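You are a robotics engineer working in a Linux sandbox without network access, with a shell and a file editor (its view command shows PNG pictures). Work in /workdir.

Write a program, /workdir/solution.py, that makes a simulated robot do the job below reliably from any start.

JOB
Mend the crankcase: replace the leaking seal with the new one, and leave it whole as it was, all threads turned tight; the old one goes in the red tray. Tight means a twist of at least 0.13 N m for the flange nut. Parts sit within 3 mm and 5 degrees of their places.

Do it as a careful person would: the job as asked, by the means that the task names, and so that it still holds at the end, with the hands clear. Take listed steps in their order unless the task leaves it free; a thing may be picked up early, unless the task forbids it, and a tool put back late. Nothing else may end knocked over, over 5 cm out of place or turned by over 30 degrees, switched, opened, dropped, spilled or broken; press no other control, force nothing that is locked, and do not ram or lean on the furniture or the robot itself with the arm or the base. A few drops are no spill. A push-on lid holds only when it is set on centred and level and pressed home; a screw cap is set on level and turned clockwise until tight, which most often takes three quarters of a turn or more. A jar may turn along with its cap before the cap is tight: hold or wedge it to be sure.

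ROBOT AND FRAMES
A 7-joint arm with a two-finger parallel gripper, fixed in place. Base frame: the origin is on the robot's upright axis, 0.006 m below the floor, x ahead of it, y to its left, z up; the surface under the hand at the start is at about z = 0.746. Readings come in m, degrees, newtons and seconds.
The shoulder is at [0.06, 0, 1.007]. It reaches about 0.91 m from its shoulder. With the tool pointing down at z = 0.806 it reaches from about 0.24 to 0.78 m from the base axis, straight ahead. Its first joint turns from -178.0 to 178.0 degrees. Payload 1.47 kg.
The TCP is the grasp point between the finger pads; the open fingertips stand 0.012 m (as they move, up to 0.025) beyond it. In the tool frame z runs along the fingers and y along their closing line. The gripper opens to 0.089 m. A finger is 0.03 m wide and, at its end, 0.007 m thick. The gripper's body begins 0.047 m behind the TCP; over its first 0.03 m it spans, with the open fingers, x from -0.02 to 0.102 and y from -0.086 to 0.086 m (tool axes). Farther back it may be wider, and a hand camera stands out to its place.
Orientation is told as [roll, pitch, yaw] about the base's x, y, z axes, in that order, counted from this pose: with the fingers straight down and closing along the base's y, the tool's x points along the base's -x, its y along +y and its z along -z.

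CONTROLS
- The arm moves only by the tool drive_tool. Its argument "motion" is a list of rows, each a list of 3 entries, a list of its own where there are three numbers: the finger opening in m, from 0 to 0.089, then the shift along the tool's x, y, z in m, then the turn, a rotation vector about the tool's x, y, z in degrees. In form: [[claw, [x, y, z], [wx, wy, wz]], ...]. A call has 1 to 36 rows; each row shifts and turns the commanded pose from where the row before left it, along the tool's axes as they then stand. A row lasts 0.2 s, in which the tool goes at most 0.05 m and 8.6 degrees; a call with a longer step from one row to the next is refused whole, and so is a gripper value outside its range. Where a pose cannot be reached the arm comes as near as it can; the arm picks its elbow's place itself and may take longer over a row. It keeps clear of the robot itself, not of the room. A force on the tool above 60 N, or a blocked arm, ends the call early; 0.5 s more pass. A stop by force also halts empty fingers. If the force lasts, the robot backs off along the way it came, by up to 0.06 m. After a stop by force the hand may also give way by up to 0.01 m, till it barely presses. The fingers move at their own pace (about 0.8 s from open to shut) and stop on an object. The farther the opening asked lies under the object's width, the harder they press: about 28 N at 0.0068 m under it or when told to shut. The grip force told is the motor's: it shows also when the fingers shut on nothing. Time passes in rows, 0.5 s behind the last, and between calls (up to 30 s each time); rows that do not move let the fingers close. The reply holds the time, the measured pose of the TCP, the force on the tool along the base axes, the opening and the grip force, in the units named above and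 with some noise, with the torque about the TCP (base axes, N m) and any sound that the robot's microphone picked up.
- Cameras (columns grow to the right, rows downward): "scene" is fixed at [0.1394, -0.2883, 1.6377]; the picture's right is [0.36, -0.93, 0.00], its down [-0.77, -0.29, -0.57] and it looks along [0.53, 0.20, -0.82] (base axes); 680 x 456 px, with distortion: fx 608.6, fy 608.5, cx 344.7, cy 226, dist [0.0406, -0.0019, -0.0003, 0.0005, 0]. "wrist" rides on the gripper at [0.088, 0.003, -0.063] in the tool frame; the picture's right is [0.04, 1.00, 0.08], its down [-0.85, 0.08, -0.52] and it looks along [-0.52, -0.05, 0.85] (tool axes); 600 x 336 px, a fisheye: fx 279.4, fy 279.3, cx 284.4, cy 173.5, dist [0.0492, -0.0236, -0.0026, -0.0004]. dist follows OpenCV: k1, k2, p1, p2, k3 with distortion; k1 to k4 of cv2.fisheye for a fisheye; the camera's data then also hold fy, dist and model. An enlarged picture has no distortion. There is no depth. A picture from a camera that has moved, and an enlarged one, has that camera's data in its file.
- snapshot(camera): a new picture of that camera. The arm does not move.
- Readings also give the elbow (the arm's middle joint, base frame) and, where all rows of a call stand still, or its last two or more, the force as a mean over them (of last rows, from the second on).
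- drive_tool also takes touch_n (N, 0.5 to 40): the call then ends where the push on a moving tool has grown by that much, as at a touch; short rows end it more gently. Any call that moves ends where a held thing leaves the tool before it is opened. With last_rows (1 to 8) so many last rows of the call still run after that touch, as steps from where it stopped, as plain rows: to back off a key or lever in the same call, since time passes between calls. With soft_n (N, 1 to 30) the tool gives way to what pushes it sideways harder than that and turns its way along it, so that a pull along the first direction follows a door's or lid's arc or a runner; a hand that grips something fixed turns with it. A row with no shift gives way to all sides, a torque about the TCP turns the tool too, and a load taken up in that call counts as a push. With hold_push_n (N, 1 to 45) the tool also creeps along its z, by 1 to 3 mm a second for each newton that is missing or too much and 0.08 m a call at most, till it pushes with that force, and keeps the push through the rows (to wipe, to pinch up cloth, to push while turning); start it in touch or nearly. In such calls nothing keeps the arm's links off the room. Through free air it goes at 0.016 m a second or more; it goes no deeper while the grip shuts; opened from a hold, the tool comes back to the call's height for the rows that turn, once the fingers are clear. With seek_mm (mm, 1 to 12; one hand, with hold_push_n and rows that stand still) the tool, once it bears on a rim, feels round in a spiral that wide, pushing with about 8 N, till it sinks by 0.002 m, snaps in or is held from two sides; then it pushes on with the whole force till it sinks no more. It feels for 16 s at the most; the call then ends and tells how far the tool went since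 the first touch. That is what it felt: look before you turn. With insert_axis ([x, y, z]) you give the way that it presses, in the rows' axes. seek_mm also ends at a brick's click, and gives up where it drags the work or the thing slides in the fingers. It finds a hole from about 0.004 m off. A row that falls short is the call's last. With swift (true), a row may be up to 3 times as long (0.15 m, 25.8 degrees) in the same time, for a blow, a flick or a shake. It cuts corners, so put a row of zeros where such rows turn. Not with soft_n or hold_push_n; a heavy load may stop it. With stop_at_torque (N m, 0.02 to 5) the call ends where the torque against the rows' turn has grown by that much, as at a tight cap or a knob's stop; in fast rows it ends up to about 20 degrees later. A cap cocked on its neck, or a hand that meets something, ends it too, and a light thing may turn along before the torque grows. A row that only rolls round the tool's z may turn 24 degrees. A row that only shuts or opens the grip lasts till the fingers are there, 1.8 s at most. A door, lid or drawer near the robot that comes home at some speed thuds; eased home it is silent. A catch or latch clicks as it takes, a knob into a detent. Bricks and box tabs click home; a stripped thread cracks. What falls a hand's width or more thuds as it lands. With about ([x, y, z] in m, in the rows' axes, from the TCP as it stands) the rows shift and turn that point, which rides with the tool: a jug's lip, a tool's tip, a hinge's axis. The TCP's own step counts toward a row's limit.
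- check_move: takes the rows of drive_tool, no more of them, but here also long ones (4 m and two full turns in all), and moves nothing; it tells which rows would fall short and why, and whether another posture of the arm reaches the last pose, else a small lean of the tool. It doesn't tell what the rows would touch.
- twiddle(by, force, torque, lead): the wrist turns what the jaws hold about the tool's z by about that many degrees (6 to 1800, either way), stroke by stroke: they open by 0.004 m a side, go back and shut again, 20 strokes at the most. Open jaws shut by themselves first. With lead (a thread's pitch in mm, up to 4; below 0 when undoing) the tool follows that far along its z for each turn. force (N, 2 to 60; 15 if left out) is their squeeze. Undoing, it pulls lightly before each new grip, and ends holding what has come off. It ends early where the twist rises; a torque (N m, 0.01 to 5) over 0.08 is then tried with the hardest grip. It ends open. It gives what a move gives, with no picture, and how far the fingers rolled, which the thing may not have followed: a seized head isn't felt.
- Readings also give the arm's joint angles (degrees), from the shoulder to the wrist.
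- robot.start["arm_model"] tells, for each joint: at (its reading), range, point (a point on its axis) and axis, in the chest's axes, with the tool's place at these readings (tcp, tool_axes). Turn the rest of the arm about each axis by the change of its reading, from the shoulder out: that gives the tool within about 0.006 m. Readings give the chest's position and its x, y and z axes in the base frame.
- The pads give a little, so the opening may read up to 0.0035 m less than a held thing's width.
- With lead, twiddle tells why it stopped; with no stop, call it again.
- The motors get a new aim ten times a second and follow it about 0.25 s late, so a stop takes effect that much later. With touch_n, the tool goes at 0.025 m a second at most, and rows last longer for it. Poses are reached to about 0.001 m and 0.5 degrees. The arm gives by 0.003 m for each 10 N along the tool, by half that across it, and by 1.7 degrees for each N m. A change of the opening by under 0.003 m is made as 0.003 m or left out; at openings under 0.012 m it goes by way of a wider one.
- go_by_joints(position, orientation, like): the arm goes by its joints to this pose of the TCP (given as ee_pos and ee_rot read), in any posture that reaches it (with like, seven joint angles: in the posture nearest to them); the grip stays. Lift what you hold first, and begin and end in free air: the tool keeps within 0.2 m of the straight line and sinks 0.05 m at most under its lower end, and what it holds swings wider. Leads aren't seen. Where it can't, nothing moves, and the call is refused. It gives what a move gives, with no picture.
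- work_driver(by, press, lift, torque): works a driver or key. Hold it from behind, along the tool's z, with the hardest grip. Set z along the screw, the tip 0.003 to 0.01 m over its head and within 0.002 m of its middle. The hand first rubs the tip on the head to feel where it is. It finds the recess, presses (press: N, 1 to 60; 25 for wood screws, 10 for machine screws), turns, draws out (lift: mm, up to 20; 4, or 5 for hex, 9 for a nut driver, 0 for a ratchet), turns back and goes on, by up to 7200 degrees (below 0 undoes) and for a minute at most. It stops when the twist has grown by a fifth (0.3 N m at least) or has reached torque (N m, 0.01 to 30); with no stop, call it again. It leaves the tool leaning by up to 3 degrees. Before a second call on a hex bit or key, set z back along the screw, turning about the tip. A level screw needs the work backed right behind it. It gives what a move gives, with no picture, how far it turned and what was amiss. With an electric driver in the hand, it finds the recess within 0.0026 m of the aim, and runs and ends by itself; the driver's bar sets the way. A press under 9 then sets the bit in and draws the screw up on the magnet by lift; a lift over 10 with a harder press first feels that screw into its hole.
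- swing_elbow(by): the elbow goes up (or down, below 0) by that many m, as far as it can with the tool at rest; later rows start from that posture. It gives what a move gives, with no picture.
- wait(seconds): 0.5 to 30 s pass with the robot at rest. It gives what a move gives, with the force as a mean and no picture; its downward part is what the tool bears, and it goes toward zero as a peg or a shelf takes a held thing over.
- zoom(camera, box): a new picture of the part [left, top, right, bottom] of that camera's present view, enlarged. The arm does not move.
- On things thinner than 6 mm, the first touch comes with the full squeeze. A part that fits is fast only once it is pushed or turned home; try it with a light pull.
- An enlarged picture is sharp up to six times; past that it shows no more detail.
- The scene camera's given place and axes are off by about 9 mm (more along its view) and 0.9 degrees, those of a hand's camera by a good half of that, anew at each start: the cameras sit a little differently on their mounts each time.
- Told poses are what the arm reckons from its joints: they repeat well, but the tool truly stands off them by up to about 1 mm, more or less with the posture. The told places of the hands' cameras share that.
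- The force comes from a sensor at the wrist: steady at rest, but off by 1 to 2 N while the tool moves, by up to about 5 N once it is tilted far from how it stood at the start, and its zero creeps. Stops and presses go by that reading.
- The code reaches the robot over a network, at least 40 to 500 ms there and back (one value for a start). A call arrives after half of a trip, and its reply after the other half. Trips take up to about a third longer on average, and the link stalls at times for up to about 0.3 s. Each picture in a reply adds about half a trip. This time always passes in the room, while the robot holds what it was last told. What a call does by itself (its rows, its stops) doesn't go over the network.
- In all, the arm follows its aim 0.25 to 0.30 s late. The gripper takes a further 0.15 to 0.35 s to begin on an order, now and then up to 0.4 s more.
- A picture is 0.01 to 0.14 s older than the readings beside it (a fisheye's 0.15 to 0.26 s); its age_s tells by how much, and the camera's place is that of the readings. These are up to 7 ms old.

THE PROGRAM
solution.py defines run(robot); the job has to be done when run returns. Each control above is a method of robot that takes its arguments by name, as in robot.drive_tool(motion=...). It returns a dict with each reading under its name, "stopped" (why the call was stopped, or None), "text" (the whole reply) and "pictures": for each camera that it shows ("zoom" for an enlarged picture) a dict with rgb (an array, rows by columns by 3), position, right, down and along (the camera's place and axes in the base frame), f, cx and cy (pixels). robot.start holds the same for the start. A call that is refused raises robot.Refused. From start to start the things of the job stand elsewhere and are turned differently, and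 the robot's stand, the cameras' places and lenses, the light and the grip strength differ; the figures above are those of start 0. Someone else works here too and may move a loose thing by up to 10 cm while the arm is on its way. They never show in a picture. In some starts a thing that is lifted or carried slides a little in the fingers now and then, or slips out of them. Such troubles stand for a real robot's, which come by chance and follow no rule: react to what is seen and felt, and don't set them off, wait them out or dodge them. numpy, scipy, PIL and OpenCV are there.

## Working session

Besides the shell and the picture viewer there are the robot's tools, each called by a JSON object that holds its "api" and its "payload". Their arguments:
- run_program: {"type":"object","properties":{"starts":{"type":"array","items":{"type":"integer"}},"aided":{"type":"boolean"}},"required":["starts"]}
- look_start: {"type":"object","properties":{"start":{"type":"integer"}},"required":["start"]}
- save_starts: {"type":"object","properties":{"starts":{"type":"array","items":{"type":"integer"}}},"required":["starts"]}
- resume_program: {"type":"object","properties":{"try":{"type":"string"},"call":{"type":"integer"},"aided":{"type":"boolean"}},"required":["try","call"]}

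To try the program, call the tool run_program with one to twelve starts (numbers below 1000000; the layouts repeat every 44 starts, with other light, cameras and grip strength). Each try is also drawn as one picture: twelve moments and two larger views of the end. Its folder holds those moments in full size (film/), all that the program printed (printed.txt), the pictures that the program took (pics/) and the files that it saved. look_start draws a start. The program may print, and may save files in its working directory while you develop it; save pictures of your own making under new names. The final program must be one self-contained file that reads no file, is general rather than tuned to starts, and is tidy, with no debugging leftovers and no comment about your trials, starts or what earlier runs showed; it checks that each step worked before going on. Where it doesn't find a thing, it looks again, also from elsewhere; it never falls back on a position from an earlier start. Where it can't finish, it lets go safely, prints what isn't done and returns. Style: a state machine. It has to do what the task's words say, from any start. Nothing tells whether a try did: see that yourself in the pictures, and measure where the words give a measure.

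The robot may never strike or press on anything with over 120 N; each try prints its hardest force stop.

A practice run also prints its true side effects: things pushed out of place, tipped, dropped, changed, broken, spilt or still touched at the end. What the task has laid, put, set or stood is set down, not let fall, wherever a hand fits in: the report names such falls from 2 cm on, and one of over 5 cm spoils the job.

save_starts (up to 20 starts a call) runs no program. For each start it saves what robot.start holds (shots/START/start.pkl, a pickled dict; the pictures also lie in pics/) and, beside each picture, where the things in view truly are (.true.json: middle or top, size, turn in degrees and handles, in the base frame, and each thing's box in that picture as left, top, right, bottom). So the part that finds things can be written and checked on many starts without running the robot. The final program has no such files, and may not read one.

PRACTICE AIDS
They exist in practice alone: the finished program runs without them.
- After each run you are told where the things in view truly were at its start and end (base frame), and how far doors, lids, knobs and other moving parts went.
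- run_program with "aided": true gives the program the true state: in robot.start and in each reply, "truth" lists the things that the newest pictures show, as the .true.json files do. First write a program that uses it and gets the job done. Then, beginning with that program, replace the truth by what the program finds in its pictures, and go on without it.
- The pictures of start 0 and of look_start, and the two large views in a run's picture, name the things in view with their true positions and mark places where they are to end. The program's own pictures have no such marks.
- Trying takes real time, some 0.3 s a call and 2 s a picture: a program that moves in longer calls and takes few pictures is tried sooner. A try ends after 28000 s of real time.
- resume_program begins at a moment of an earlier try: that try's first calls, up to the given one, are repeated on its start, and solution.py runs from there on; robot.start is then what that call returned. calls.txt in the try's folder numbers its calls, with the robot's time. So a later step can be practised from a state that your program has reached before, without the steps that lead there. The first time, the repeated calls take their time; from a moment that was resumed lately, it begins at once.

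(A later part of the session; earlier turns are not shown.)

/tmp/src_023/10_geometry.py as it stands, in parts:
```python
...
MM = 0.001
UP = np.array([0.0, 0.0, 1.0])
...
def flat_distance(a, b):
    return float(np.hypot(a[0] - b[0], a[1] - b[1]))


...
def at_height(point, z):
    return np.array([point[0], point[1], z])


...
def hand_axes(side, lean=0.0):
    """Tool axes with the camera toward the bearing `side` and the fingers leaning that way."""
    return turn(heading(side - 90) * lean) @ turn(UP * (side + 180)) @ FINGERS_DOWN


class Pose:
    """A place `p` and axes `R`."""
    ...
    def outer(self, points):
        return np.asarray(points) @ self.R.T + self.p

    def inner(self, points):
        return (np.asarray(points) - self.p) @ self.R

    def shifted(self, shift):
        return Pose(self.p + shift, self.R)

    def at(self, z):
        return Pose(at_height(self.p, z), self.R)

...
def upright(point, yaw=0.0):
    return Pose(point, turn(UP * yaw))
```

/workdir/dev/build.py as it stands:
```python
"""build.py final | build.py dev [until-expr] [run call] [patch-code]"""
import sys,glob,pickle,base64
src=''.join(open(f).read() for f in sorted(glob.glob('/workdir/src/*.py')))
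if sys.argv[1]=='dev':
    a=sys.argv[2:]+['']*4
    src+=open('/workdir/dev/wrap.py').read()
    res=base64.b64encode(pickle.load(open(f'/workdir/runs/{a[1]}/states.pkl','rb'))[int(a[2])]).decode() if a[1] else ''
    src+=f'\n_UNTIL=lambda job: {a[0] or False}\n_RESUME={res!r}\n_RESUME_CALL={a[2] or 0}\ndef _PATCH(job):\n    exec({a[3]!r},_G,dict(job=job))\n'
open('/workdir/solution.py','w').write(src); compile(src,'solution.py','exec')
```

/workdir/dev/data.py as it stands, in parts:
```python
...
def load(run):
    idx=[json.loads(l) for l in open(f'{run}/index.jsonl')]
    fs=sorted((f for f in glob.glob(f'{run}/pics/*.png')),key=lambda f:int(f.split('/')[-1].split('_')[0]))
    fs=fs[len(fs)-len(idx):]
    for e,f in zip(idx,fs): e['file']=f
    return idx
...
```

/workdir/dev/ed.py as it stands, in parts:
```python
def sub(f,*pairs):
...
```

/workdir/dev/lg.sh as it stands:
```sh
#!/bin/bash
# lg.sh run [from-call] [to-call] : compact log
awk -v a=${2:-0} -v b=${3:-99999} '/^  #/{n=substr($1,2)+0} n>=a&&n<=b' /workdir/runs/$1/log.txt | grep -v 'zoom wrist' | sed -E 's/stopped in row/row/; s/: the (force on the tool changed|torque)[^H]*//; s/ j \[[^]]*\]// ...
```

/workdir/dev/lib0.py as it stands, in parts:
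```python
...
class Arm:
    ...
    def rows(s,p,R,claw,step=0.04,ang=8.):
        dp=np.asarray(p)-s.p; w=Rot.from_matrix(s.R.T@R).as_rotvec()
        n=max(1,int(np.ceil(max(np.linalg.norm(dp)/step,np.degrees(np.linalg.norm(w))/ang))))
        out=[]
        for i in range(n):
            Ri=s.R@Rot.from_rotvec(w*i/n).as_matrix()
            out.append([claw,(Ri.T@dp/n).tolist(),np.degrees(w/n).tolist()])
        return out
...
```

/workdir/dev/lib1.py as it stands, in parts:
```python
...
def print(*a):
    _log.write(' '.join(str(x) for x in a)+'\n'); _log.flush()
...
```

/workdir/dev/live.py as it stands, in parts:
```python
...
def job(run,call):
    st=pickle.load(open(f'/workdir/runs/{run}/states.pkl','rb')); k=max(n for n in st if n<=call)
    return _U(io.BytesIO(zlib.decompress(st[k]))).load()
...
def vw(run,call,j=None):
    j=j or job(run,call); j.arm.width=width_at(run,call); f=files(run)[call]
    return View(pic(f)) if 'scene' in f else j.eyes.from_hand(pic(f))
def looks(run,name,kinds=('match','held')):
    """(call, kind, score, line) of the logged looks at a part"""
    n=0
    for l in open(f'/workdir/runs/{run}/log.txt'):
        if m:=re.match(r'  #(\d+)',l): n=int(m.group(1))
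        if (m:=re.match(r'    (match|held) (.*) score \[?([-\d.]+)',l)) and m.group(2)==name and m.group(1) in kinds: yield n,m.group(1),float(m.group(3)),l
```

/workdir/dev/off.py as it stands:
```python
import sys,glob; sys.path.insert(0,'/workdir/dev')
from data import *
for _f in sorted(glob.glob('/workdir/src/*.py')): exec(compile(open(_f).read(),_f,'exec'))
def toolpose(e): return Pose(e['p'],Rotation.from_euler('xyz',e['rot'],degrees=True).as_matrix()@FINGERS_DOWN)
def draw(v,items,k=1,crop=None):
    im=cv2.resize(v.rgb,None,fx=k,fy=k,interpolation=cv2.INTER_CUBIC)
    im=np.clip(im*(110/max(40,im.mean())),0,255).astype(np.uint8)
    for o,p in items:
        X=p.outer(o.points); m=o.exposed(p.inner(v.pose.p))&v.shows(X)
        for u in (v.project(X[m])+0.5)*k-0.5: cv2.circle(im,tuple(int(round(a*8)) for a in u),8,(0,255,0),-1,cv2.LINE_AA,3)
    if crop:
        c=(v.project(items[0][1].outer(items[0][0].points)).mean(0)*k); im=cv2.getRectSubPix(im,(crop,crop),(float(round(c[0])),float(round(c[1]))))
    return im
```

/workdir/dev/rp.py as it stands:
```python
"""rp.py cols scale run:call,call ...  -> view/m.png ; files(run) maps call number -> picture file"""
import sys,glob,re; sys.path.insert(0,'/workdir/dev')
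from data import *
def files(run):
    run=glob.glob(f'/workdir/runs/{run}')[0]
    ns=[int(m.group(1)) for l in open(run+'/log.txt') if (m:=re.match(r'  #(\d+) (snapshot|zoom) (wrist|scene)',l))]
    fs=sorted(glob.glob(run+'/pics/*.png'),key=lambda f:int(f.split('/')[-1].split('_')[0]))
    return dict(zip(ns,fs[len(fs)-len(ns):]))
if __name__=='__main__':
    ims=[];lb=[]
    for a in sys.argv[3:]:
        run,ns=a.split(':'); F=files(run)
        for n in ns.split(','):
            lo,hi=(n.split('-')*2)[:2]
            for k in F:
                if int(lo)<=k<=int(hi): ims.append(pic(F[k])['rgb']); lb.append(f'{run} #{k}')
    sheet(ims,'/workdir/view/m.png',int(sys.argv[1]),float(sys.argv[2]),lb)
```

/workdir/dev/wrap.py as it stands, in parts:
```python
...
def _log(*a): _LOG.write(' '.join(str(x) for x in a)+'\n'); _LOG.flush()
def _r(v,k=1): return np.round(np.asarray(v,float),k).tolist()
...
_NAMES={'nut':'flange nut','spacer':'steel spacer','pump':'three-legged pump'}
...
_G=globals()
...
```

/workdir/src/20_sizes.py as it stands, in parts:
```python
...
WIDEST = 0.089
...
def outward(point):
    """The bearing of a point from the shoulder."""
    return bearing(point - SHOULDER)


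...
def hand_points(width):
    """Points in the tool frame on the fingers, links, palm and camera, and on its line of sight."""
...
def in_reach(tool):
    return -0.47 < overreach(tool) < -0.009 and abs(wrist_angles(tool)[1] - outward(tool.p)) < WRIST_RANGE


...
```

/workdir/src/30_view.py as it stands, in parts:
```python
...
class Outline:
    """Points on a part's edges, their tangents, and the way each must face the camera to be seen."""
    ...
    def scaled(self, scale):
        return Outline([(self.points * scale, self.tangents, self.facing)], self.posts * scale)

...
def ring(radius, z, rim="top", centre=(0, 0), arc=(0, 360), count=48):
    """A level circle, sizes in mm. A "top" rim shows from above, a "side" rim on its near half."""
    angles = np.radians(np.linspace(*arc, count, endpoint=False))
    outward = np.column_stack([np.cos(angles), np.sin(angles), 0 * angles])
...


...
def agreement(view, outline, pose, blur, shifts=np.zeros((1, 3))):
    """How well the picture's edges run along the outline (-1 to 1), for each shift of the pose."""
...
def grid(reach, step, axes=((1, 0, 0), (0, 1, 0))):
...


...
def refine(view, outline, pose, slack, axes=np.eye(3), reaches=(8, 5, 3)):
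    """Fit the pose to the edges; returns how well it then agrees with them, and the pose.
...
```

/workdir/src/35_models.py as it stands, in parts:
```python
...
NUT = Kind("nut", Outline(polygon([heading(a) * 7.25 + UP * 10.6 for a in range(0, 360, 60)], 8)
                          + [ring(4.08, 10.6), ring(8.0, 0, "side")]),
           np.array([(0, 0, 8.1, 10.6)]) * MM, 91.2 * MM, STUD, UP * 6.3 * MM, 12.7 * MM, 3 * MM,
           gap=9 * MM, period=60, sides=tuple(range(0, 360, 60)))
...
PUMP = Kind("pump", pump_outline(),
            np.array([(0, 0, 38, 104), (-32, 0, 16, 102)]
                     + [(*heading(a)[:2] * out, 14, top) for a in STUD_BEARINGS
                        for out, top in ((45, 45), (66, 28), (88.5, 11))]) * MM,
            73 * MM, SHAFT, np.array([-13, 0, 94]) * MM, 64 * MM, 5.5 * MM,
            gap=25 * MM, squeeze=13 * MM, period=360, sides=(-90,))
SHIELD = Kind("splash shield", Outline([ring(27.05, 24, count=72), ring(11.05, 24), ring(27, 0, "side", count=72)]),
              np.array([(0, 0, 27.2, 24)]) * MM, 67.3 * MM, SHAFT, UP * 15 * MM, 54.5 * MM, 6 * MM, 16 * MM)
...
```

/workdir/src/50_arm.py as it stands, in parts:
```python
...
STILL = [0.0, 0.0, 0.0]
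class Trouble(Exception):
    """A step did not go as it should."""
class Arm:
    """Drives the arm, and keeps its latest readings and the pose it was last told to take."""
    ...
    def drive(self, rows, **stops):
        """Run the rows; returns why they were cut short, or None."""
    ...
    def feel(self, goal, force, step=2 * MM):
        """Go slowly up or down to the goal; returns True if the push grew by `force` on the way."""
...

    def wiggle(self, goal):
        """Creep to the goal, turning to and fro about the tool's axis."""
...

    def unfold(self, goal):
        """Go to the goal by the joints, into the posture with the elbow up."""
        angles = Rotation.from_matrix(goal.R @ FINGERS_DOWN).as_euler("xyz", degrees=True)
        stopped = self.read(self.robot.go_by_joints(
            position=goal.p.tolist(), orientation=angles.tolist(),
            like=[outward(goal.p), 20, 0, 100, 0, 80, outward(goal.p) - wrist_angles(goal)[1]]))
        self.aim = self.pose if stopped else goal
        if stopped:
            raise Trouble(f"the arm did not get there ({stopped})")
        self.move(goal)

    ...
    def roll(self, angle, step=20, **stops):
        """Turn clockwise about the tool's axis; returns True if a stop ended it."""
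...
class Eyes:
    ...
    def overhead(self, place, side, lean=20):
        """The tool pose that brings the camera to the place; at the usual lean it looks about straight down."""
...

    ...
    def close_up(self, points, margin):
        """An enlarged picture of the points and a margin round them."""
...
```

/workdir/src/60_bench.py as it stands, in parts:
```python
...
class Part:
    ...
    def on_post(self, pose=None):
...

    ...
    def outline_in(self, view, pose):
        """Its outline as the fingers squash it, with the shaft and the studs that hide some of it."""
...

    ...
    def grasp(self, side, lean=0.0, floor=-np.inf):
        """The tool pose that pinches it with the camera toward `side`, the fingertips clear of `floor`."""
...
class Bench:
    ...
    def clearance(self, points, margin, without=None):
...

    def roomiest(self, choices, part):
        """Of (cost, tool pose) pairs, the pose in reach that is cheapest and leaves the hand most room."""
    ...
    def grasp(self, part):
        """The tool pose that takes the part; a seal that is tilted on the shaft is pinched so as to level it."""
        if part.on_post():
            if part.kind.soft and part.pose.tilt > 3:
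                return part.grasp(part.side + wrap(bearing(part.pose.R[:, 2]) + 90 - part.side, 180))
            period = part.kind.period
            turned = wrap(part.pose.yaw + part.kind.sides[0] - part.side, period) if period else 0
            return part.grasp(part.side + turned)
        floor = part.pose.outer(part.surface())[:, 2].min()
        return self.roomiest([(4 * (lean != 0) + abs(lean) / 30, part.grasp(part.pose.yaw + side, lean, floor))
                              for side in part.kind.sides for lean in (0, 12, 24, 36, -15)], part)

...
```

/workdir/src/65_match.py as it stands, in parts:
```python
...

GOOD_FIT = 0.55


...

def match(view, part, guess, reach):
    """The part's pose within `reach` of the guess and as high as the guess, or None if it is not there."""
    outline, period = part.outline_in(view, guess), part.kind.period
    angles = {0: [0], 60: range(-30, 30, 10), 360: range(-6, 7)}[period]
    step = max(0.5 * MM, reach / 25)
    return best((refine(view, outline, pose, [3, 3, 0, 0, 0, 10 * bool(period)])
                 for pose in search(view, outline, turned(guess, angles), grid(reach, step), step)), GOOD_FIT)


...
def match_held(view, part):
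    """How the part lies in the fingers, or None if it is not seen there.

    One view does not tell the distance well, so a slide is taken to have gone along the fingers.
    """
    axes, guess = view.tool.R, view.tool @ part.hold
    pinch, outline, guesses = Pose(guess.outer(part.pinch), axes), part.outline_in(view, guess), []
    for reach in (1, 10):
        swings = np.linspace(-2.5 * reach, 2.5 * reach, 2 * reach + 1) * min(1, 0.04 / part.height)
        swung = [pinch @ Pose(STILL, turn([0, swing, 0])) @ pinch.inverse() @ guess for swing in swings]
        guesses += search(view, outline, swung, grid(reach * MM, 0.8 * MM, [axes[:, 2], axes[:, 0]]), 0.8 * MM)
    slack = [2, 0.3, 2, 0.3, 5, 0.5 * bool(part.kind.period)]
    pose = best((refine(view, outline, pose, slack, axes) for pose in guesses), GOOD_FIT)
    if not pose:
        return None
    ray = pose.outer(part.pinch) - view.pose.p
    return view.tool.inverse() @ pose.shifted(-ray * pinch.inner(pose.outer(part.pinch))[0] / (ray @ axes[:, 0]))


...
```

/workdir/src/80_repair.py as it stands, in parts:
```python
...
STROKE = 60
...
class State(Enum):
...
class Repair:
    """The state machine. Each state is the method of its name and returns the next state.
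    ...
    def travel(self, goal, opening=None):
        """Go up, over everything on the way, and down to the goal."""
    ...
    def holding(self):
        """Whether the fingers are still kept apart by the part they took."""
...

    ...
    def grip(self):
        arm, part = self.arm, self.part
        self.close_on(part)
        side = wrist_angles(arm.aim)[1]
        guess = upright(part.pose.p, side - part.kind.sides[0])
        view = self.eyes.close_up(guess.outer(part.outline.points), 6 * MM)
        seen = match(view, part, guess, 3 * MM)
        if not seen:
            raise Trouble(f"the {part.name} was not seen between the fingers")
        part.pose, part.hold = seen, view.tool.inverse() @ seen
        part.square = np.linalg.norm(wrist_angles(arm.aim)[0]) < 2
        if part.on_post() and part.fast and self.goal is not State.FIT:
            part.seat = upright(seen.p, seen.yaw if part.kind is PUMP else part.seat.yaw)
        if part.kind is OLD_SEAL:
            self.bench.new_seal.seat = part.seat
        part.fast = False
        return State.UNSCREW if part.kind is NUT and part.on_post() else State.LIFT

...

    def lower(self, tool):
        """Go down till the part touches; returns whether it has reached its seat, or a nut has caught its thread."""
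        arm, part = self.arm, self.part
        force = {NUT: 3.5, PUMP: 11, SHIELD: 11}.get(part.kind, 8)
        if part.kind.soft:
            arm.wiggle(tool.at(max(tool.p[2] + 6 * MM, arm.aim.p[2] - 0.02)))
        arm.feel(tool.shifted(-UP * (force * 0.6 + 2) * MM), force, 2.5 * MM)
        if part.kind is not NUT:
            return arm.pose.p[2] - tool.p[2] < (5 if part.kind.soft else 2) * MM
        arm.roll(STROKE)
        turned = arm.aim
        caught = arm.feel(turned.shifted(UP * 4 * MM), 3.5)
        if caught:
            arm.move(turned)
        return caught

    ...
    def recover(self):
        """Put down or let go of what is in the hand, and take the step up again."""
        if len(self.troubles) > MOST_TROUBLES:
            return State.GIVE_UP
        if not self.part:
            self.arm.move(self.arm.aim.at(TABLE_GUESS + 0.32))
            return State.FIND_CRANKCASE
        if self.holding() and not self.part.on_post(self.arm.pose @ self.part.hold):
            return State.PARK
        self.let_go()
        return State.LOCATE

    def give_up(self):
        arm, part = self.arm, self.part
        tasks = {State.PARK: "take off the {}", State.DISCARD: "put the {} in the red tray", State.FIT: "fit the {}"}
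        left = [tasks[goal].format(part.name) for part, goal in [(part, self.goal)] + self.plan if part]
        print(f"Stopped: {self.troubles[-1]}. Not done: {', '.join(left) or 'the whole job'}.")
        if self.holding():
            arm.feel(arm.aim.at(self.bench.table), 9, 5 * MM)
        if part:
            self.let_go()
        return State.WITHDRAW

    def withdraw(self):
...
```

{"api": "resume_program", "payload": {"try": "runs/026_start74", "call": 280, "aided": true}}

```text
start 74: the program ran to its end; ended at 969 s after 31 calls; force stops 0; side effects: sc shield is still touched; picture: runs/027_start74/film.png
truly, at the start (base frame, m): splash shield middle [0.661, 0.071, 0.819], turned -76.0 degrees; three-legged pump middle [0.682, 0.077, 0.863], turned -76.0 degrees; steel spacer middle [0.744, 0.092, 0.827], turned -76.0 degrees; steel spacer middle [0.602, 0.133, 0.827], turned -76.0 degrees; steel spacer middle [0.637, -0.011, 0.827], turned -76.0 degrees; new seal middle [0.822, 0.191, 0.749], turned 30.0 degrees; flange nut middle [0.744, 0.092, 0.836], turned -76.0 degrees; flange nut middle [0.602, 0.133, 0.836], turned -76.0 degrees; flange nut middle [0.637, -0.011, 0.836], turned -76.0 degrees; red tray top [0.659, 0.351, 0.747], turned -86.0 degrees; peg board middle [0.506, 0.307, 0.75], turned -119.0 degrees
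truly, at the end (base frame, m):
```

```bash
cd /workdir && dev/lg.sh 027_start74 281 320 | grep -vE '^(ee_|clock|contact|ft_|width|gripper|joint|elbow|chest)' | cut -c1-200; grep -A3 hold_ runs/027_start74/log.txt | grep -v '^  #' | cut -c1-400 | head -20
```

```text
 #281 t888 21 [662.3,71.4,908.1] [-0.2,0.2,-166.4] F [0.2,-0.3,-0.1] T 0.01 w 51.1 22.5
 #282 t890 3 [662.7,71.4,895.3] [-0.2,0.2,-166.4] F [-0.1,-0.1,0.2] T 0.02 w 51.1 22.2
 #283 t891 3 [662.8,71.4,895.4] [-0.2,0.2,-166.4] F [0.1,-0.2,0.3] T 0.02 w 51.1 22.3
 #284 t892 3 [662.3,70.5,895.6] [-0.2,0.2,-166.4] F [-0.1,-0.4,0.3] T 0.02 w 51.1 21.8
 #285 t895 27 {'touch': 11} [662.4,71.1,880.0] [-0.2,0.2,-166.4] F [0.1,0.0,0.8] T -0.01 w 51.1 21.8 STOP row 10
lower [0,0,0] False
 #286 t900 3 {'hold_': 8,'seek_': 5} [661.3,71.3,837.3] [0.0,0.1,-166.4] F [0.1,-0.1,0.5] T 0.02 w 51.1 22.0 STOP row 3: it sank and bears again,or is held from two sides; the commanded pose
mean force: [-0.94,0.14,3.11]
the tool went since the first touch: [-0.0014,0.0004,-0.043]
row 3: it sank and bears again,or is held from two sides; the com
 #287 t901 3 [661.5,71.4,837.3] [0.0,0.1,-166.4] F [0.3,-0.1,0.1] T 0.02 w 51.1 21.9
 #288 t904 12 {'touch': 25} [661.3,71.3,894.9] [0.0,0.2,-166.4] F [0.4,-0.5,0.4] T 0.01 w 51.1 21.9
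 held splash shield score [0.76] d ([-0.0,0.1,-0.18],[-0.3,0.6,0.0]) [660.2,71.5,865.2]
 #290 t906 3 [664.4,71.3,894.7] [0.0,0.2,-166.4] F [0.1,-0.1,0.1] T 0.01 w 51.1 21.6
 #291 t907 3 [664.4,71.3,894.7] [0.0,0.2,-166.4] F [0.1,-0.3,0.2] T 0.01 w 51.1 22.6
 #292 t908 3 [663.9,70.5,894.7] [0.0,0.2,-166.4] F [0.3,-0.4,0.3] T 0.01 w 51.1 22.6
 #293 t911 27 {'touch': 11} [664.2,70.1,881.7] [0.0,0.1,-166.4] F [-0.5,-0.1,1.5] T 0.03 w 51.1 21.8 STOP row 9
lower [2,0,0] False
 #294 t917 3 {'hold_': 8,'seek_': 5} [661.0,71.5,835.8] [-0.1,0.2,-166.3] F [-0.3,0.0,0.9] T 0.01 w 51.1 22.1 STOP row 3: it sank and bears again,or is held from two sides; the commanded pos
mean force: [-0.79,0.06,4.06]
the tool went since the first touch: [-0.0035,0.001,-0.046]
row 3: it sank and bears again,or is held from two sides; the commande
 #295 t918 3 [661.3,71.4,835.8] [-0.1,0.2,-166.3] F [-0.1,-0.2,0.8] T 0.02 w 51.1 22.4
 #296 t922 12 {'touch': 25} [661.0,71.5,895.1] [-0.1,0.2,-166.3] F [0.4,0.0,0.1] T 0.02 w 51.1 22.1
 held splash shield score [0.75] d ([-0.0,0.18,-1.96],[-0.2,0.4,0.0]) [660.0,71.3,866.8]
 #298 t924 3 [663.4,72.8,894.7] [-0.4,-0.2,-166.3] F [0.3,-0.4,0.0] T 0.02 w 51.1 21.8
 #299 t925 3 [663.4,72.8,894.8] [-0.4,-0.2,-166.3] F [0.3,-0.1,0.2] T 0.02 w 51.1 21.6
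 #300 t926 3 [663.6,73.8,894.5] [-0.4,-0.2,-166.8] F [0.3,0.0,0.1] T 0.01 w 51.1 22.4
 #301 t928 28 {'touch': 11} [664.2,74.2,880.2] [-0.3,0.1,-166.8] F [0.0,0.0,1.4] T 0.0 w 51.1 21.8 STOP row 10
lower [1,2.5,0] False
 #302 t935 3 {'hold_': 8,'seek_': 5} [661.1,72.3,835.6] [-0.1,0.2,-166.8] F [0.2,-0.5,1.0] T 0.02 w 51.1 22.1 STOP row 3: it sank and bears again,or is held from two sides; the commanded pos
mean force: [-0.69,0.03,3.86]
the tool went since the first touch: [-0.003,-0.0015,-0.0447]
row 3: it sank and bears again,or is held from two sides; the co
 #303 t936 3 [661.1,72.3,835.6] [0.0,0.2,-166.8] F [0.3,-0.3,0.6] T 0.01 w 51.1 21.6
 #304 t939 12 {'touch': 25} [661.8,72.1,896.2] [0.0,0.2,-166.8] F [0.4,-0.3,0.4] T 0.02 w 51.1 21.4
 held splash shield score [0.75] d ([-0.0,-0.03,-0.08],[-0.1,0.1,0.0]) [660.6,72.2,868.0]
 #306 t941 3 [659.8,69.7,895.6] [-0.3,-0.2,-166.3] F [0.0,0.1,0.3] T 0.01 w 51.1 22.0
 #307 t947 28 {'touch': 11} [660.7,71.3,835.9] [-0.3,-0.1,-166.3] F [1.8,1.9,1.6] T 0.03 w 51.1 22.1 STOP row 28
lower [-3,-1.5,0] True
 #308 t964 3 {'hold_': 8,'seek_': 5} [661.2,72.5,834.8] [0.0,-0.6,-168.7] F [1.4,-0.7,7.4] T -0.01 w 51.1 21.8
mean force: [0.69,-0.24,7.89]
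the tool went since the first touch: [0.0006,0.0013,-0.001]
 #309 t966 3 [661.1,72.5,834.8] [0.0,-0.6,-168.7] F [2.6,-2.5,6.9] T 0.0 w 51.1 22.0
 #310 t969 13 {'touch': 25} [660.0,76.3,889.5] [-0.1,-1.0,-168.4] F [0.5,-0.5,0.1] T 0.01 w 51.1 22.1
 held splash shield score [0.75] d ([-0.0,0.04,-1.28],[0.0,0.7,0.0]) [658.6,76.0,863.1]
STATE FIT splash shield FIT call 311 t 968.9
MEM 156
clock: 899.9
ee_pos: [0.6613, 0.0713, 0.8373]
ee_rot: [0.0, 0.1, -166.4]
--
clock: 917.3
ee_pos: [0.661, 0.0715, 0.8358]
ee_rot: [-0.1, 0.2, -166.3]
--
clock: 934.9
ee_pos: [0.6611, 0.0723, 0.8356]
ee_rot: [-0.1, 0.2, -166.8]
--
clock: 964.5
ee_pos: [0.6612, 0.0725, 0.8348]
ee_rot: [0.0, -0.6, -168.7]
```

```bash
cd /workdir/dev && cat > t_low.py <<'E'
from live import *
ims=[]
for run,call in [a.split(':') for a in sys.argv[1:]]:
    call=int(call); j=job(run,call); v=vw(run,call,j); p=j.part
    if p.hold: pose=v.tool@(match_held(v,p) or p.hold)
    else: pose=match(v,p,upright(p.pose.p,v.tool.yaw),3*MM) or p.pose
    o=p.outline_in(v,pose)
    ims.append(np.vstack([draw(v,[(Outline([(o.points[:1],o.tangents[:1],o.facing[:1])]),pose)][:0],0.55),draw(v,[(o,pose)],0.55)]))
cv2.imwrite('../view/m.png',np.hstack(ims)[...,::-1])
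E
python3 t_low.py 026_start70:322 026_start75:335 026_start74:173 026_start74:201
```

```text
(no output)
```

View /workdir/view/m.png

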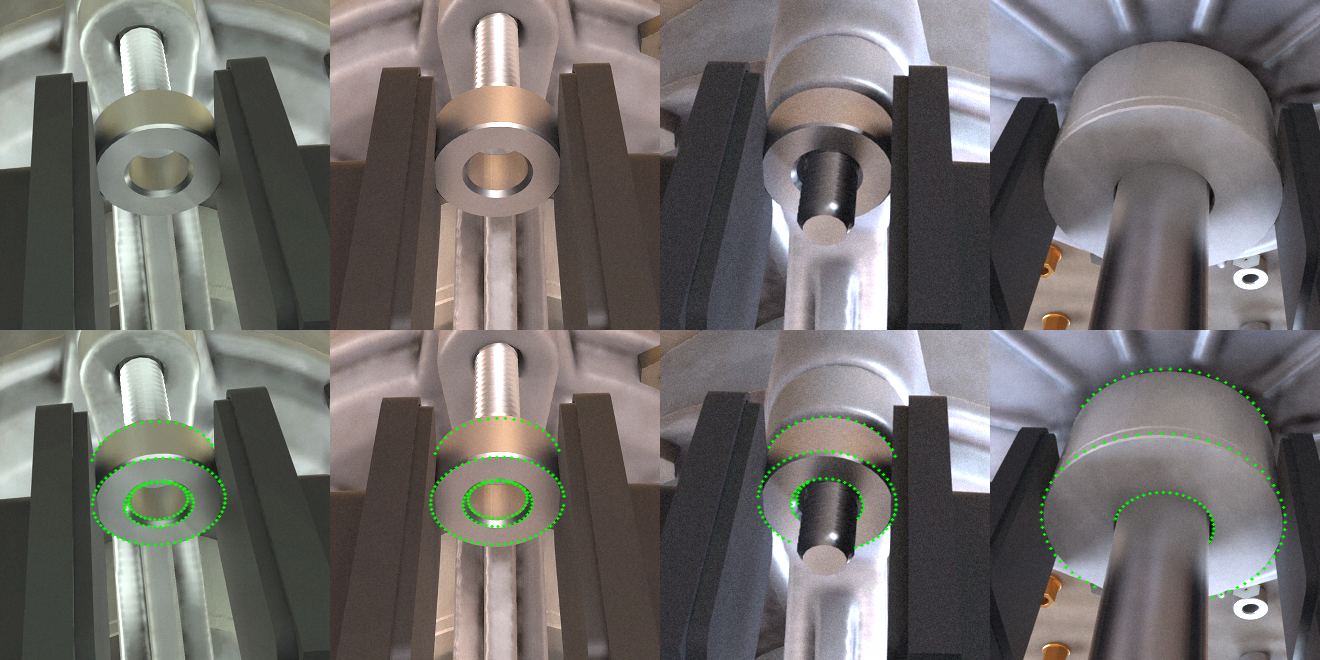

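```bash
cd /workdir/dev && cat > t_sp.py <<'E'
from live import *
res={}
for run in sorted(d.split('/')[-1] for d in glob.glob('../runs/02[56]*')):
    for call,kind,score,l in list(looks(run,'spacer'))[::2]:
        if score<0.5: continue
        j=job(run,call-1); v=vw(run,call,j); p=j.part
        if v.width>0.022: continue
        if kind=='held': pose=v.tool@(match_held(v,p) or p.hold)
        else: pose=match(v,p,upright(p.pose.p,v.tool.yaw),3*MM)
        if not pose: continue
        posts=p.outline_in(v,pose).posts
        for name,curves in dict(
            now=[ring(9.55,7.3,count=60),ring(4.95,7.6,count=36),ring(4.25,6.8,count=36),ring(9.55,0.4,"side")],
            a=[ring(9.45,7.3,count=60),ring(4.9,7.6,count=36),ring(4.2,6.8,count=36),ring(9.45,0.4,"side")],
            b=[ring(9.35,7.3,count=60),ring(4.85,7.6,count=36),ring(4.2,6.8,count=36),ring(9.35,0.4,"side")],
            c=[ring(9.45,7.0,count=60),ring(4.9,7.5,count=36),ring(4.2,6.8,count=36),ring(9.45,0.5,"side")],
            d=[ring(9.2,7.5,count=60),ring(4.85,7.5,count=36),ring(4.2,6.8,count=36),ring(9.45,0.4,"side")],
            ).items():
            o=Outline(curves).scaled(p.scale); o.posts=posts
            s,q=refine(v,o,pose,[3,3,0,0,0,0])
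            res.setdefault(name,[]).append([s,agreement(v,o,q,2.5)[0]])
for k,v in res.items(): v=np.array(v); print(k,len(v),v.min(0).round(2),np.percentile(v,10,axis=0).round(2),np.median(v,0).round(2))
E
time python3 t_sp.py
```

```text
now 126 [0.53 0.62] [0.66 0.67] [0.75 0.77]
a 126 [0.5 0.6] [0.64 0.68] [0.73 0.77]
b 126 [0.47 0.58] [0.59 0.67] [0.72 0.78]
c 126 [0.48 0.56] [0.6  0.67] [0.72 0.77]
d 126 [0.45 0.54] [0.67 0.68] [0.76 0.79]
real	1m34.477s
user	1m33.862s
sys	0m0.500s
```

```bash
cd /workdir && python3 - <<'E'
import glob,re
R={}
for run in sorted(glob.glob('runs/02[56]*')):
    st=''
    for l in open(run+'/log.txt'):
        if l.startswith('STATE'): st=l.split()[1]
        if m:=re.match(r'    (match|held) (.*) score \[(.*?)\]',l): R.setdefault((st if st in('LOCATE','MEASURE') else 'HAND',m.group(2)),[]).append(float(m.group(3)))
for k,v in sorted(R.items()): print(k,len(v),sorted(v)[:10])
E
```

```text
('HAND', 'leaking seal') 45 [0.62, 0.69, 0.7, 0.71, 0.72, 0.72, 0.73, 0.74, 0.74, 0.74]
('HAND', 'new seal') 72 [0.07, 0.53, 0.53, 0.53, 0.76, 0.76, 0.79, 0.82, 0.83, 0.84]
('HAND', 'nut') 253 [0.68, 0.69, 0.69, 0.69, 0.69, 0.69, 0.69, 0.7, 0.71, 0.71]
('HAND', 'pump') 120 [0.7, 0.71, 0.72, 0.74, 0.75, 0.75, 0.75, 0.75, 0.75, 0.76]
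('HAND', 'spacer') 255 [0.57, 0.57, 0.58, 0.58, 0.6, 0.61, 0.61, 0.61, 0.62, 0.62]
('HAND', 'splash shield') 108 [0.57, 0.6, 0.63, 0.64, 0.65, 0.66, 0.69, 0.69, 0.71, 0.71]
('LOCATE', 'leaking seal') 45 [0.36, 0.77, 0.78, 0.8, 0.8, 0.81, 0.81, 0.81, 0.83, 0.83]
('LOCATE', 'new seal') 97 [0.01, 0.02, 0.61, 0.61, 0.61, 0.75, 0.77, 0.78, 0.8, 0.82]
('LOCATE', 'nut') 322 [0.01, 0.04, 0.07, 0.71, 0.74, 0.74, 0.75, 0.76, 0.77, 0.79]
('LOCATE', 'pump') 90 [0.78, 0.78, 0.79, 0.79, 0.79, 0.8, 0.8, 0.8, 0.8, 0.8]
('LOCATE', 'spacer') 256 [0.01, 0.02, 0.72, 0.72, 0.72, 0.74, 0.74, 0.75, 0.75, 0.75]
('LOCATE', 'splash shield') 89 [0.04, 0.7, 0.83, 0.84, 0.84, 0.84, 0.85, 0.85, 0.85, 0.87]
('MEASURE', 'nut') 136 [0.83, 0.83, 0.83, 0.83, 0.83, 0.84, 0.84, 0.85, 0.85, 0.86]
```

```bash
cd /workdir/dev && python3 - <<'E'
from ed import sub
sub('65_match.py','GOOD_FIT = 0.55\n','GOOD_FIT, FAIR_FIT = 0.55, 0.42      # the lower one does where the fingers feel the part as well\n',
 'def match(view, part, guess, reach):','def match(view, part, guess, reach, least=GOOD_FIT):',
 'grid(reach, step), step)), GOOD_FIT)','grid(reach, step), step)), least)',
 'for pose in guesses), GOOD_FIT)\n    if not pose','for pose in guesses), FAIR_FIT)\n    if not pose')
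sub('50_arm.py','''    def unfold(self, goal):''','''    def seek(self):
        """Feel round with the held part for the way over the tip it bears on, and let it down from there."""
        self.drive([[self.claw, STILL, STILL]] * 3, hold_push_n=8, seek_mm=5)
        self.aim = self.pose

    def unfold(self, goal):''')
sub('80_repair.py','seen = match(view, part, guess, 3 * MM)','seen = match(view, part, guess, 3 * MM, FAIR_FIT)',
 ('    def lower(self, tool):','        arm.roll(STROKE)\n        turned'),'''    def lower(self, tool):
        """Go down till the part touches; returns whether it has reached its seat, or a nut has caught its thread."""
        arm, part = self.arm, self.part
        force, nearly = {NUT: 3.5, PUMP: 11, SHIELD: 11}.get(part.kind, 8), tool.p[2] + 5 * MM
        if part.kind.soft:
            arm.wiggle(tool.at(max(nearly, arm.aim.p[2] - 0.02)))
        arm.feel(tool.shifted(-UP * (force * 0.6 + 2) * MM), force, 2.5 * MM)
        if part.kind is not NUT:
            if arm.pose.p[2] > nearly and not part.kind.soft:
                arm.seek()
            return arm.pose.p[2] < nearly
''',
 '''        if self.holding() and not self.part.on_post(self.arm.pose @ self.part.hold):
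            return State.PARK
''','''        if self.holding():
            held = self.arm.pose @ self.part.hold
            if not self.part.on_post(held):
                return State.PARK
            self.arm.feel(self.arm.aim.shifted(UP * (self.part.seat.p - held.p)[2]), 5)
''')
sub('60_bench.py','''        return self.roomiest([(4 * (lean != 0) + abs(lean) / 30, part.grasp(part.pose.yaw + side, lean, floor))
''','''        return self.roomiest([(4 * bool(lean) + abs(lean) / 30 + bool(side) / 2, part.grasp(part.pose.yaw + side, lean, floor))
''')
E
cd ..
grep -l "slipped out" runs/02[2-6]*/log.txt | while read f; do r=$(basename $(dirname $f)); grep -B1 -n "TROUBLE the part slipped" $f | grep '#' | sed -E "s/.*#([0-9]+) t[0-9]+ drive ([0-9]+).* (\[[^]]*\]) \[[^]]*\] F.* w ([0-9.]+) ([0-9.]+).*row ([0-9]+).*/$r call \1 rows \6\/\2 at \3 w \4 \5/"; done
```

```text
023_start44 call 410 rows 4/36 at [388.7, -149.6, 873.6] w 3.6 0.0
023_start47 call 157 rows 6/16 at [417.2, -121.4, 773.8] w 3.8 0.2
023_start47 call 282 rows 17/23 at [556.8, -49.1, 915.9] w 45.8 0.1
023_start55 call 219 rows 15/29 at [587.0, 102.6, 880.9] w 36.7 3.5
024_start44 call 238 rows 4/6 at [610.6, -190.7, 899.8] w 26.4 0.0
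025_start60 call 172 rows 14/21 at [411.0, 217.6, 905.8] w 9.2 0.0
025_start60 call 280 rows 1/23 at [519.1, -181.3, 855.5] w 50.0 0.0
025_start66 call 254 rows 7/31 at [547.7, -290.0, 909.2] w 39.2 4.9
025_start67 call 240 rows 3/3 at [676.0, -244.2, 787.6] w 39.3 2.1
025_start67 call 267 rows 2/2 at [676.5, -244.3, 775.9] w 36.7 4.3
025_start69 call 257 rows 6/30 at [553.4, -78.6, 902.7] w 37.6 1.9
026_start61 call 237 rows 2/2 at [466.1, -228.3, 772.9] w 38.9 4.3
026_start75 call 228 rows 14/14 at [641.3, -203.8, 920.8] w 31.6 0.0
026_start77 call 255 rows 2/2 at [798.7, -218.4, 776.7] w 45.5 1.3
026_start87 call 233 rows 2/2 at [865.0, -8.5, 765.0] w 40.1 5.2
```

```bash
cd /workdir && python3 - <<'E'
import json,glob
f=glob.glob('shots/3/**/*scene*.true.json',recursive=True)[0]
t=json.load(open(f)); t=t if isinstance(t,list) else t['things']
seen=set()
for x in t:
    if x['name'] not in seen: seen.add(x['name']); print(x)
E
dev/lg.sh 023_start44 409 420 | cut -c1-200; dev/lg.sh 023_start47 281 287 | cut -c1-200
```

```text
{'name': 'splash shield', 'centre': [0.588, -0.079, 0.817], 'size': [0.055, 0.055, 0.024], 'yaw': -86.0, 'tilt': 0, 'foot_top_z': [0.805, 0.829], 'box': [396, 200, 427, 230]}
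{'name': 'three-legged pump', 'centre': [0.61, -0.078, 0.863], 'size': [0.174, 0.154, 0.103], 'yaw': -86.0, 'tilt': 0, 'foot_top_z': [0.811, 0.914], 'box': [357, 158, 468, 248]}
{'name': 'steel spacer', 'centre': [0.676, -0.073, 0.825], 'size': [0.019, 0.018, 0.008], 'yaw': -86.0, 'tilt': 0, 'foot_top_z': [0.822, 0.829], 'box': [409, 155, 421, 167]}
{'name': 'new seal', 'centre': [0.48, -0.171, 0.745], 'size': [0.039, 0.039, 0.013], 'yaw': -72.0, 'tilt': 0, 'foot_top_z': [0.738, 0.752], 'box': [444, 283, 469, 307]}
{'name': 'flange nut', 'centre': [0.676, -0.073, 0.834], 'size': [0.016, 0.016, 0.011], 'yaw': -86.0, 'tilt': 0, 'foot_top_z': [0.829, 0.84], 'box': [410, 153, 421, 164]}
{'name': 'red tray', 'top': [0.648, 0.131, 0.742], 'size': [0.114, 0.091], 'yaw': -92.0}
{'name': 'peg board', 'centre': [0.474, 0.212, 0.745], 'size': [0.153, 0.092, 0.014], 'yaw': -26.0, 'tilt': 0, 'foot_top_z': [0.738, 0.753], 'box': [187, 241, 278, 318]}
 #409 t1268 3 [389.6,-149.8,785.2] [-0.1,-0.2,130.2] F [-0.5,0.1,0.6] T 0.01 w 12.3 22.4
STATE FIT nut FIT call 409 t 1268.0
 #410 t1269 36 [388.7,-149.6,873.6] [-0.1,-0.1,130.3] F [-1.0,0.5,0.4] T 0.02 w 3.6 0.0 STOP row 4: the held thing left the tool; the commanded pose is now the measured one
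TROUBLE the part slipped out of the fingers
STATE RECOVER nut FIT call 410 t 1269.3
 #411 t1271 1 [388.6,-149.3,873.4] [-0.1,-0.2,130.2] F [-0.8,-0.1,0.8] T 0.01 w 21.6 0.2
 #412 t1272 3 [388.7,-149.3,873.4] [-0.1,-0.2,130.2] F [-0.7,0.1,0.7] T 0.01 w 21.6 0.1
STATE LOCATE nut FIT call 412 t 1272.1
 #413 t1274 7 [388.2,-150.2,805.7] [-0.1,-0.2,131.0] F [-0.9,-0.1,0.8] T 0.01 w 21.6 0.1
 match nut score [0.94] guess [388.7,-149.6,745.3] -> ([388.8,-148.3,745.3],-49.6,0) true [390.0,-148.0] foot 0.746 tilt 0 yaw 160.0
STATE GRIP nut FIT call 414 t 1274.3
 #415 t1277 3 [388.5,-148.6,805.5] [-0.1,-0.2,130.5] F [-0.7,0.1,0.9] T 0.01 w 21.6 0.0
 #416 t1279 7 {'touch': 7} [388.9,-148.1,772.9] [-0.1,0.2,130.4] F [-0.9,0.3,0.4] T 0.01 w 21.6 0.2
 #417 t1280 1 [389.1,-148.2,773.2] [-0.1,0.3,130.4] F [-1.1,0.2,0.5] T 0.01 w 12.3 17.5
 match nut score [0.9] guess [388.8,-148.3,745.3] -> ([389.4,-148.4,745.3],-48.5,0) true [390.0,-148.0] foot 0.746 tilt 0 yaw 160.0
STATE LIFT nut FIT call 418 t 1280.3
 #419 t1282 3 [388.9,-148.0,784.9] [-0.1,0.3,130.4] F [-0.7,0.2,1.0] T 0.01 w 12.3 17.2
STATE FIT nut FIT call 419 t 1282.2
 #420 t1290 36 [584.6,-109.8,889.8] [0.2,0.1,-49.9] F [-0.6,0.9,1.0] T 0.01 w 12.3 17.4
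 #281 t962 3 [370.9,125.8,779.2] [0.1,0.0,-165.0] F [0.0,0.6,-0.1] T 0.0 w 54.9 27.6
STATE FIT splash shield FIT call 281 t 962.3
 #282 t966 23 [556.8,-49.1,915.9] [0.0,-0.1,-174.3] F [0.0,0.8,-0.1] T -0.01 w 45.8 0.1 STOP row 17: the held thing left the tool; the commanded pose is now the measured one
TROUBLE the part slipped out of the fingers
STATE RECOVER splash shield FIT call 282 t 966.4
 #283 t968 1 [556.9,-48.9,916.1] [0.0,0.0,-174.2] F [0.2,0.8,0.3] T 0.0 w 70.0 0.1 HEARD thud,thud
 #284 t969 3 [556.9,-48.9,916.1] [0.0,0.0,-174.2] F [0.2,0.7,0.3] T 0.0 w 70.0 0.1
STATE LOCATE splash shield FIT call 284 t 969.1
 #285 t976 31 [556.7,-49.2,864.7] [0.0,0.1,-39.6] F [0.2,0.5,0.2] T 0.0 w 70.0 0.1
 match splash shield score [0.16] guess [557.5,-49.1,797.9] -> None true [185.0,324.0] foot -0.002 tilt 0 yaw 151.0
STATE SEARCH splash shield FIT call 286 t 976.3
 #287 t985 36 [491.5,-39.1,931.0] [0.1,20.1,175.2] F [0.4,0.5,0.2] T -0.03 w 88.9 0.1
```

View /workdir/runs/026_start80/film.png

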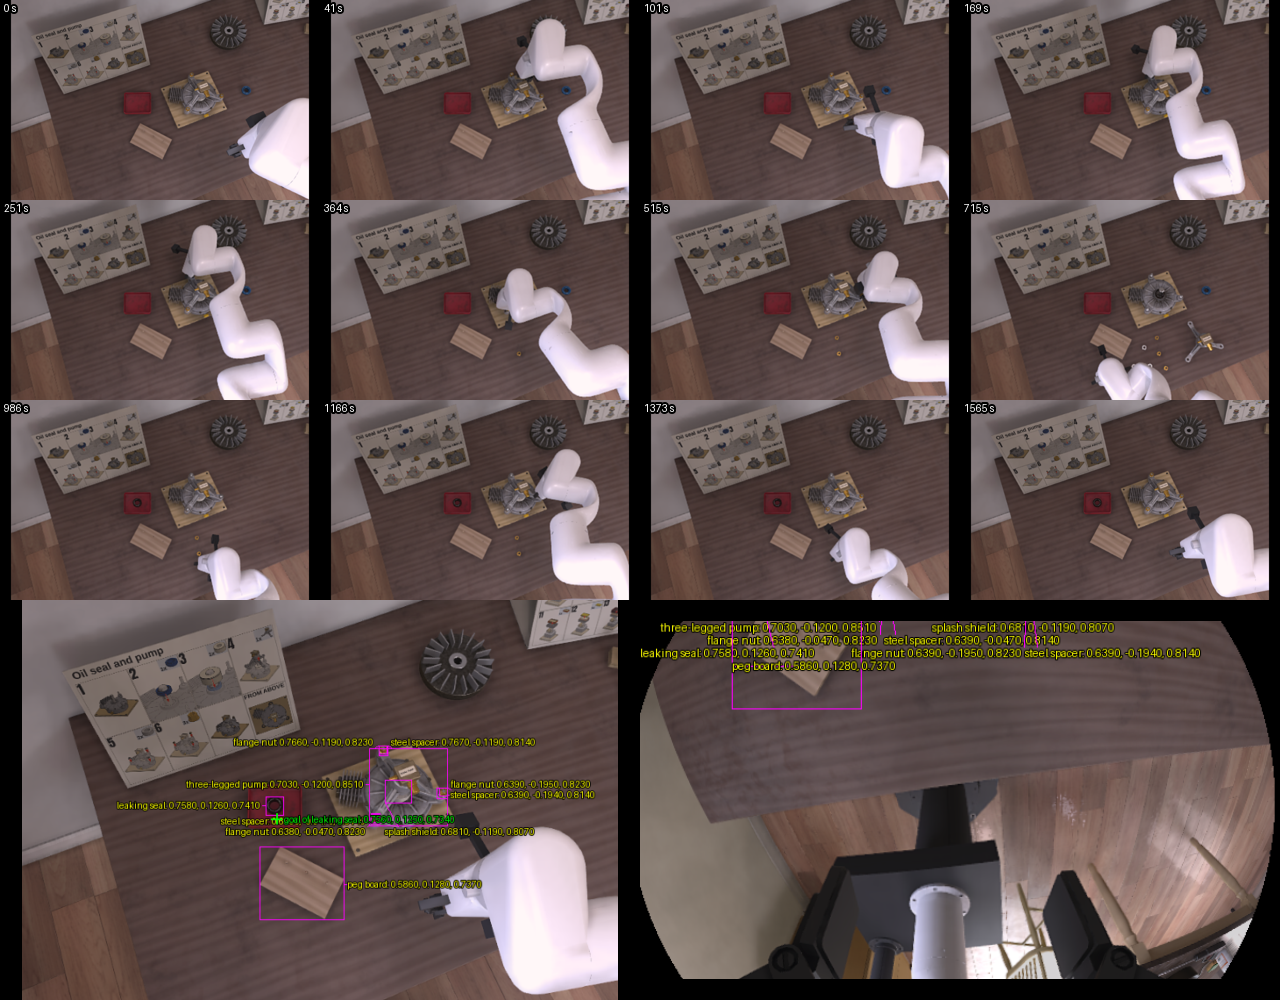

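```bash
cd /workdir && cat > dev/inject.py <<'E'
import random
_G['_drops']={}
_drive=Arm.drive
def _where(job,part):
    found=[]
    for cam in ('scene','wrist'):
        job.robot.snapshot(camera=cam); found+=[t for t in _RB.truth if t['name']==_NAMES.get(part.name,part.name)]
    others=[o for o in job.bench.parts if o.kind is part.kind and o is not part]
    found=[t for t in found if all(flat_distance(t['centre'],o.pose.p)>0.006 for o in others)]
    return found[0] if found else None
_G['_where']=_where
def drive(s,rows,_drive=_drive,job=job,random=random,**stops):
    part=job.part; key=(id(part),job.goal)
    if part and part.hold and job.state.name in('PARK','FIT','DISCARD') and len(rows)>10 and not stops and _drops.get(key,0)<2 and random.random()<(0.25 if part.kind is PUMP else RATE):
        _drops[key]=_drops.get(key,0)+1
        k=random.randrange(len(rows)); wide=min(WIDEST,part.width+0.005)
        _drive(s,rows[:k]+[[wide,*r[1:]] for r in rows[k:k+2]]); _drive(s,[[s.claw,STILL,STILL]]*2); s.aim=s.pose
        t=_where(job,part); p=(s.pose@part.hold).p; B=job.bench
        _log('DROP',part.name,job.goal.name,'from',_r(B.case.inner(p)*1e3,0),'to',t and (_r(B.case.inner(t['centre'])*1e3,0),'tilt',t['tilt'],'moved',round(flat_distance(t['centre'],p)*1e3)))
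        raise Trouble('injected drop')
    return _drive(s,rows,**stops)
Arm.drive=drive
E
cat > dev/inject_skip.py <<'E'
_search=Repair.search
def search(s,_search=_search):
    part=s.part; t=_where(s,part)
    if t is None or t['tilt']<15 and t['centre'][2]>0.7:
        try: return _search(s)
        except Trouble: _log('SEARCH FAILED')
        t=_where(s,part)
    if t:
        part.pose=upright(at_height(t['centre'],t['foot_top_z'][0]))
        c=np.array(t['centre'])
        if c[2]>0.7:
            for side,h in((0,0.26),(0,0.15),(90,0.15)):
                tool=s.eyes.overhead(c+UP*h,outward(c)+side) if h>0.2 else Pose(c+UP*0.06,hand_axes(outward(c)+side))
                if in_reach(tool) and s.bench.clearance(tool.outer(hand_points(WIDEST)),0.005,part)>0.003:
                    s.travel(tool,WIDEST); s.eyes.close_up(c+grid(0.115 if h>0.2 else 0.03,0.01),0.01)
                    _log('LYING',_RB.n,part.name,t)
    _log('SKIPPED',part.name)
    s.plan=[st for st in s.plan if st[0] is not part]
    return State.NEXT_STEP
Repair.search=search
E
python3 dev/build.py dev "len(job.troubles)>5 or job.state.name=='SCREW'" "" "" "_G['RATE']=0.7
$(cat dev/inject.py dev/inject_skip.py)" && echo built
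```

```text
built
```

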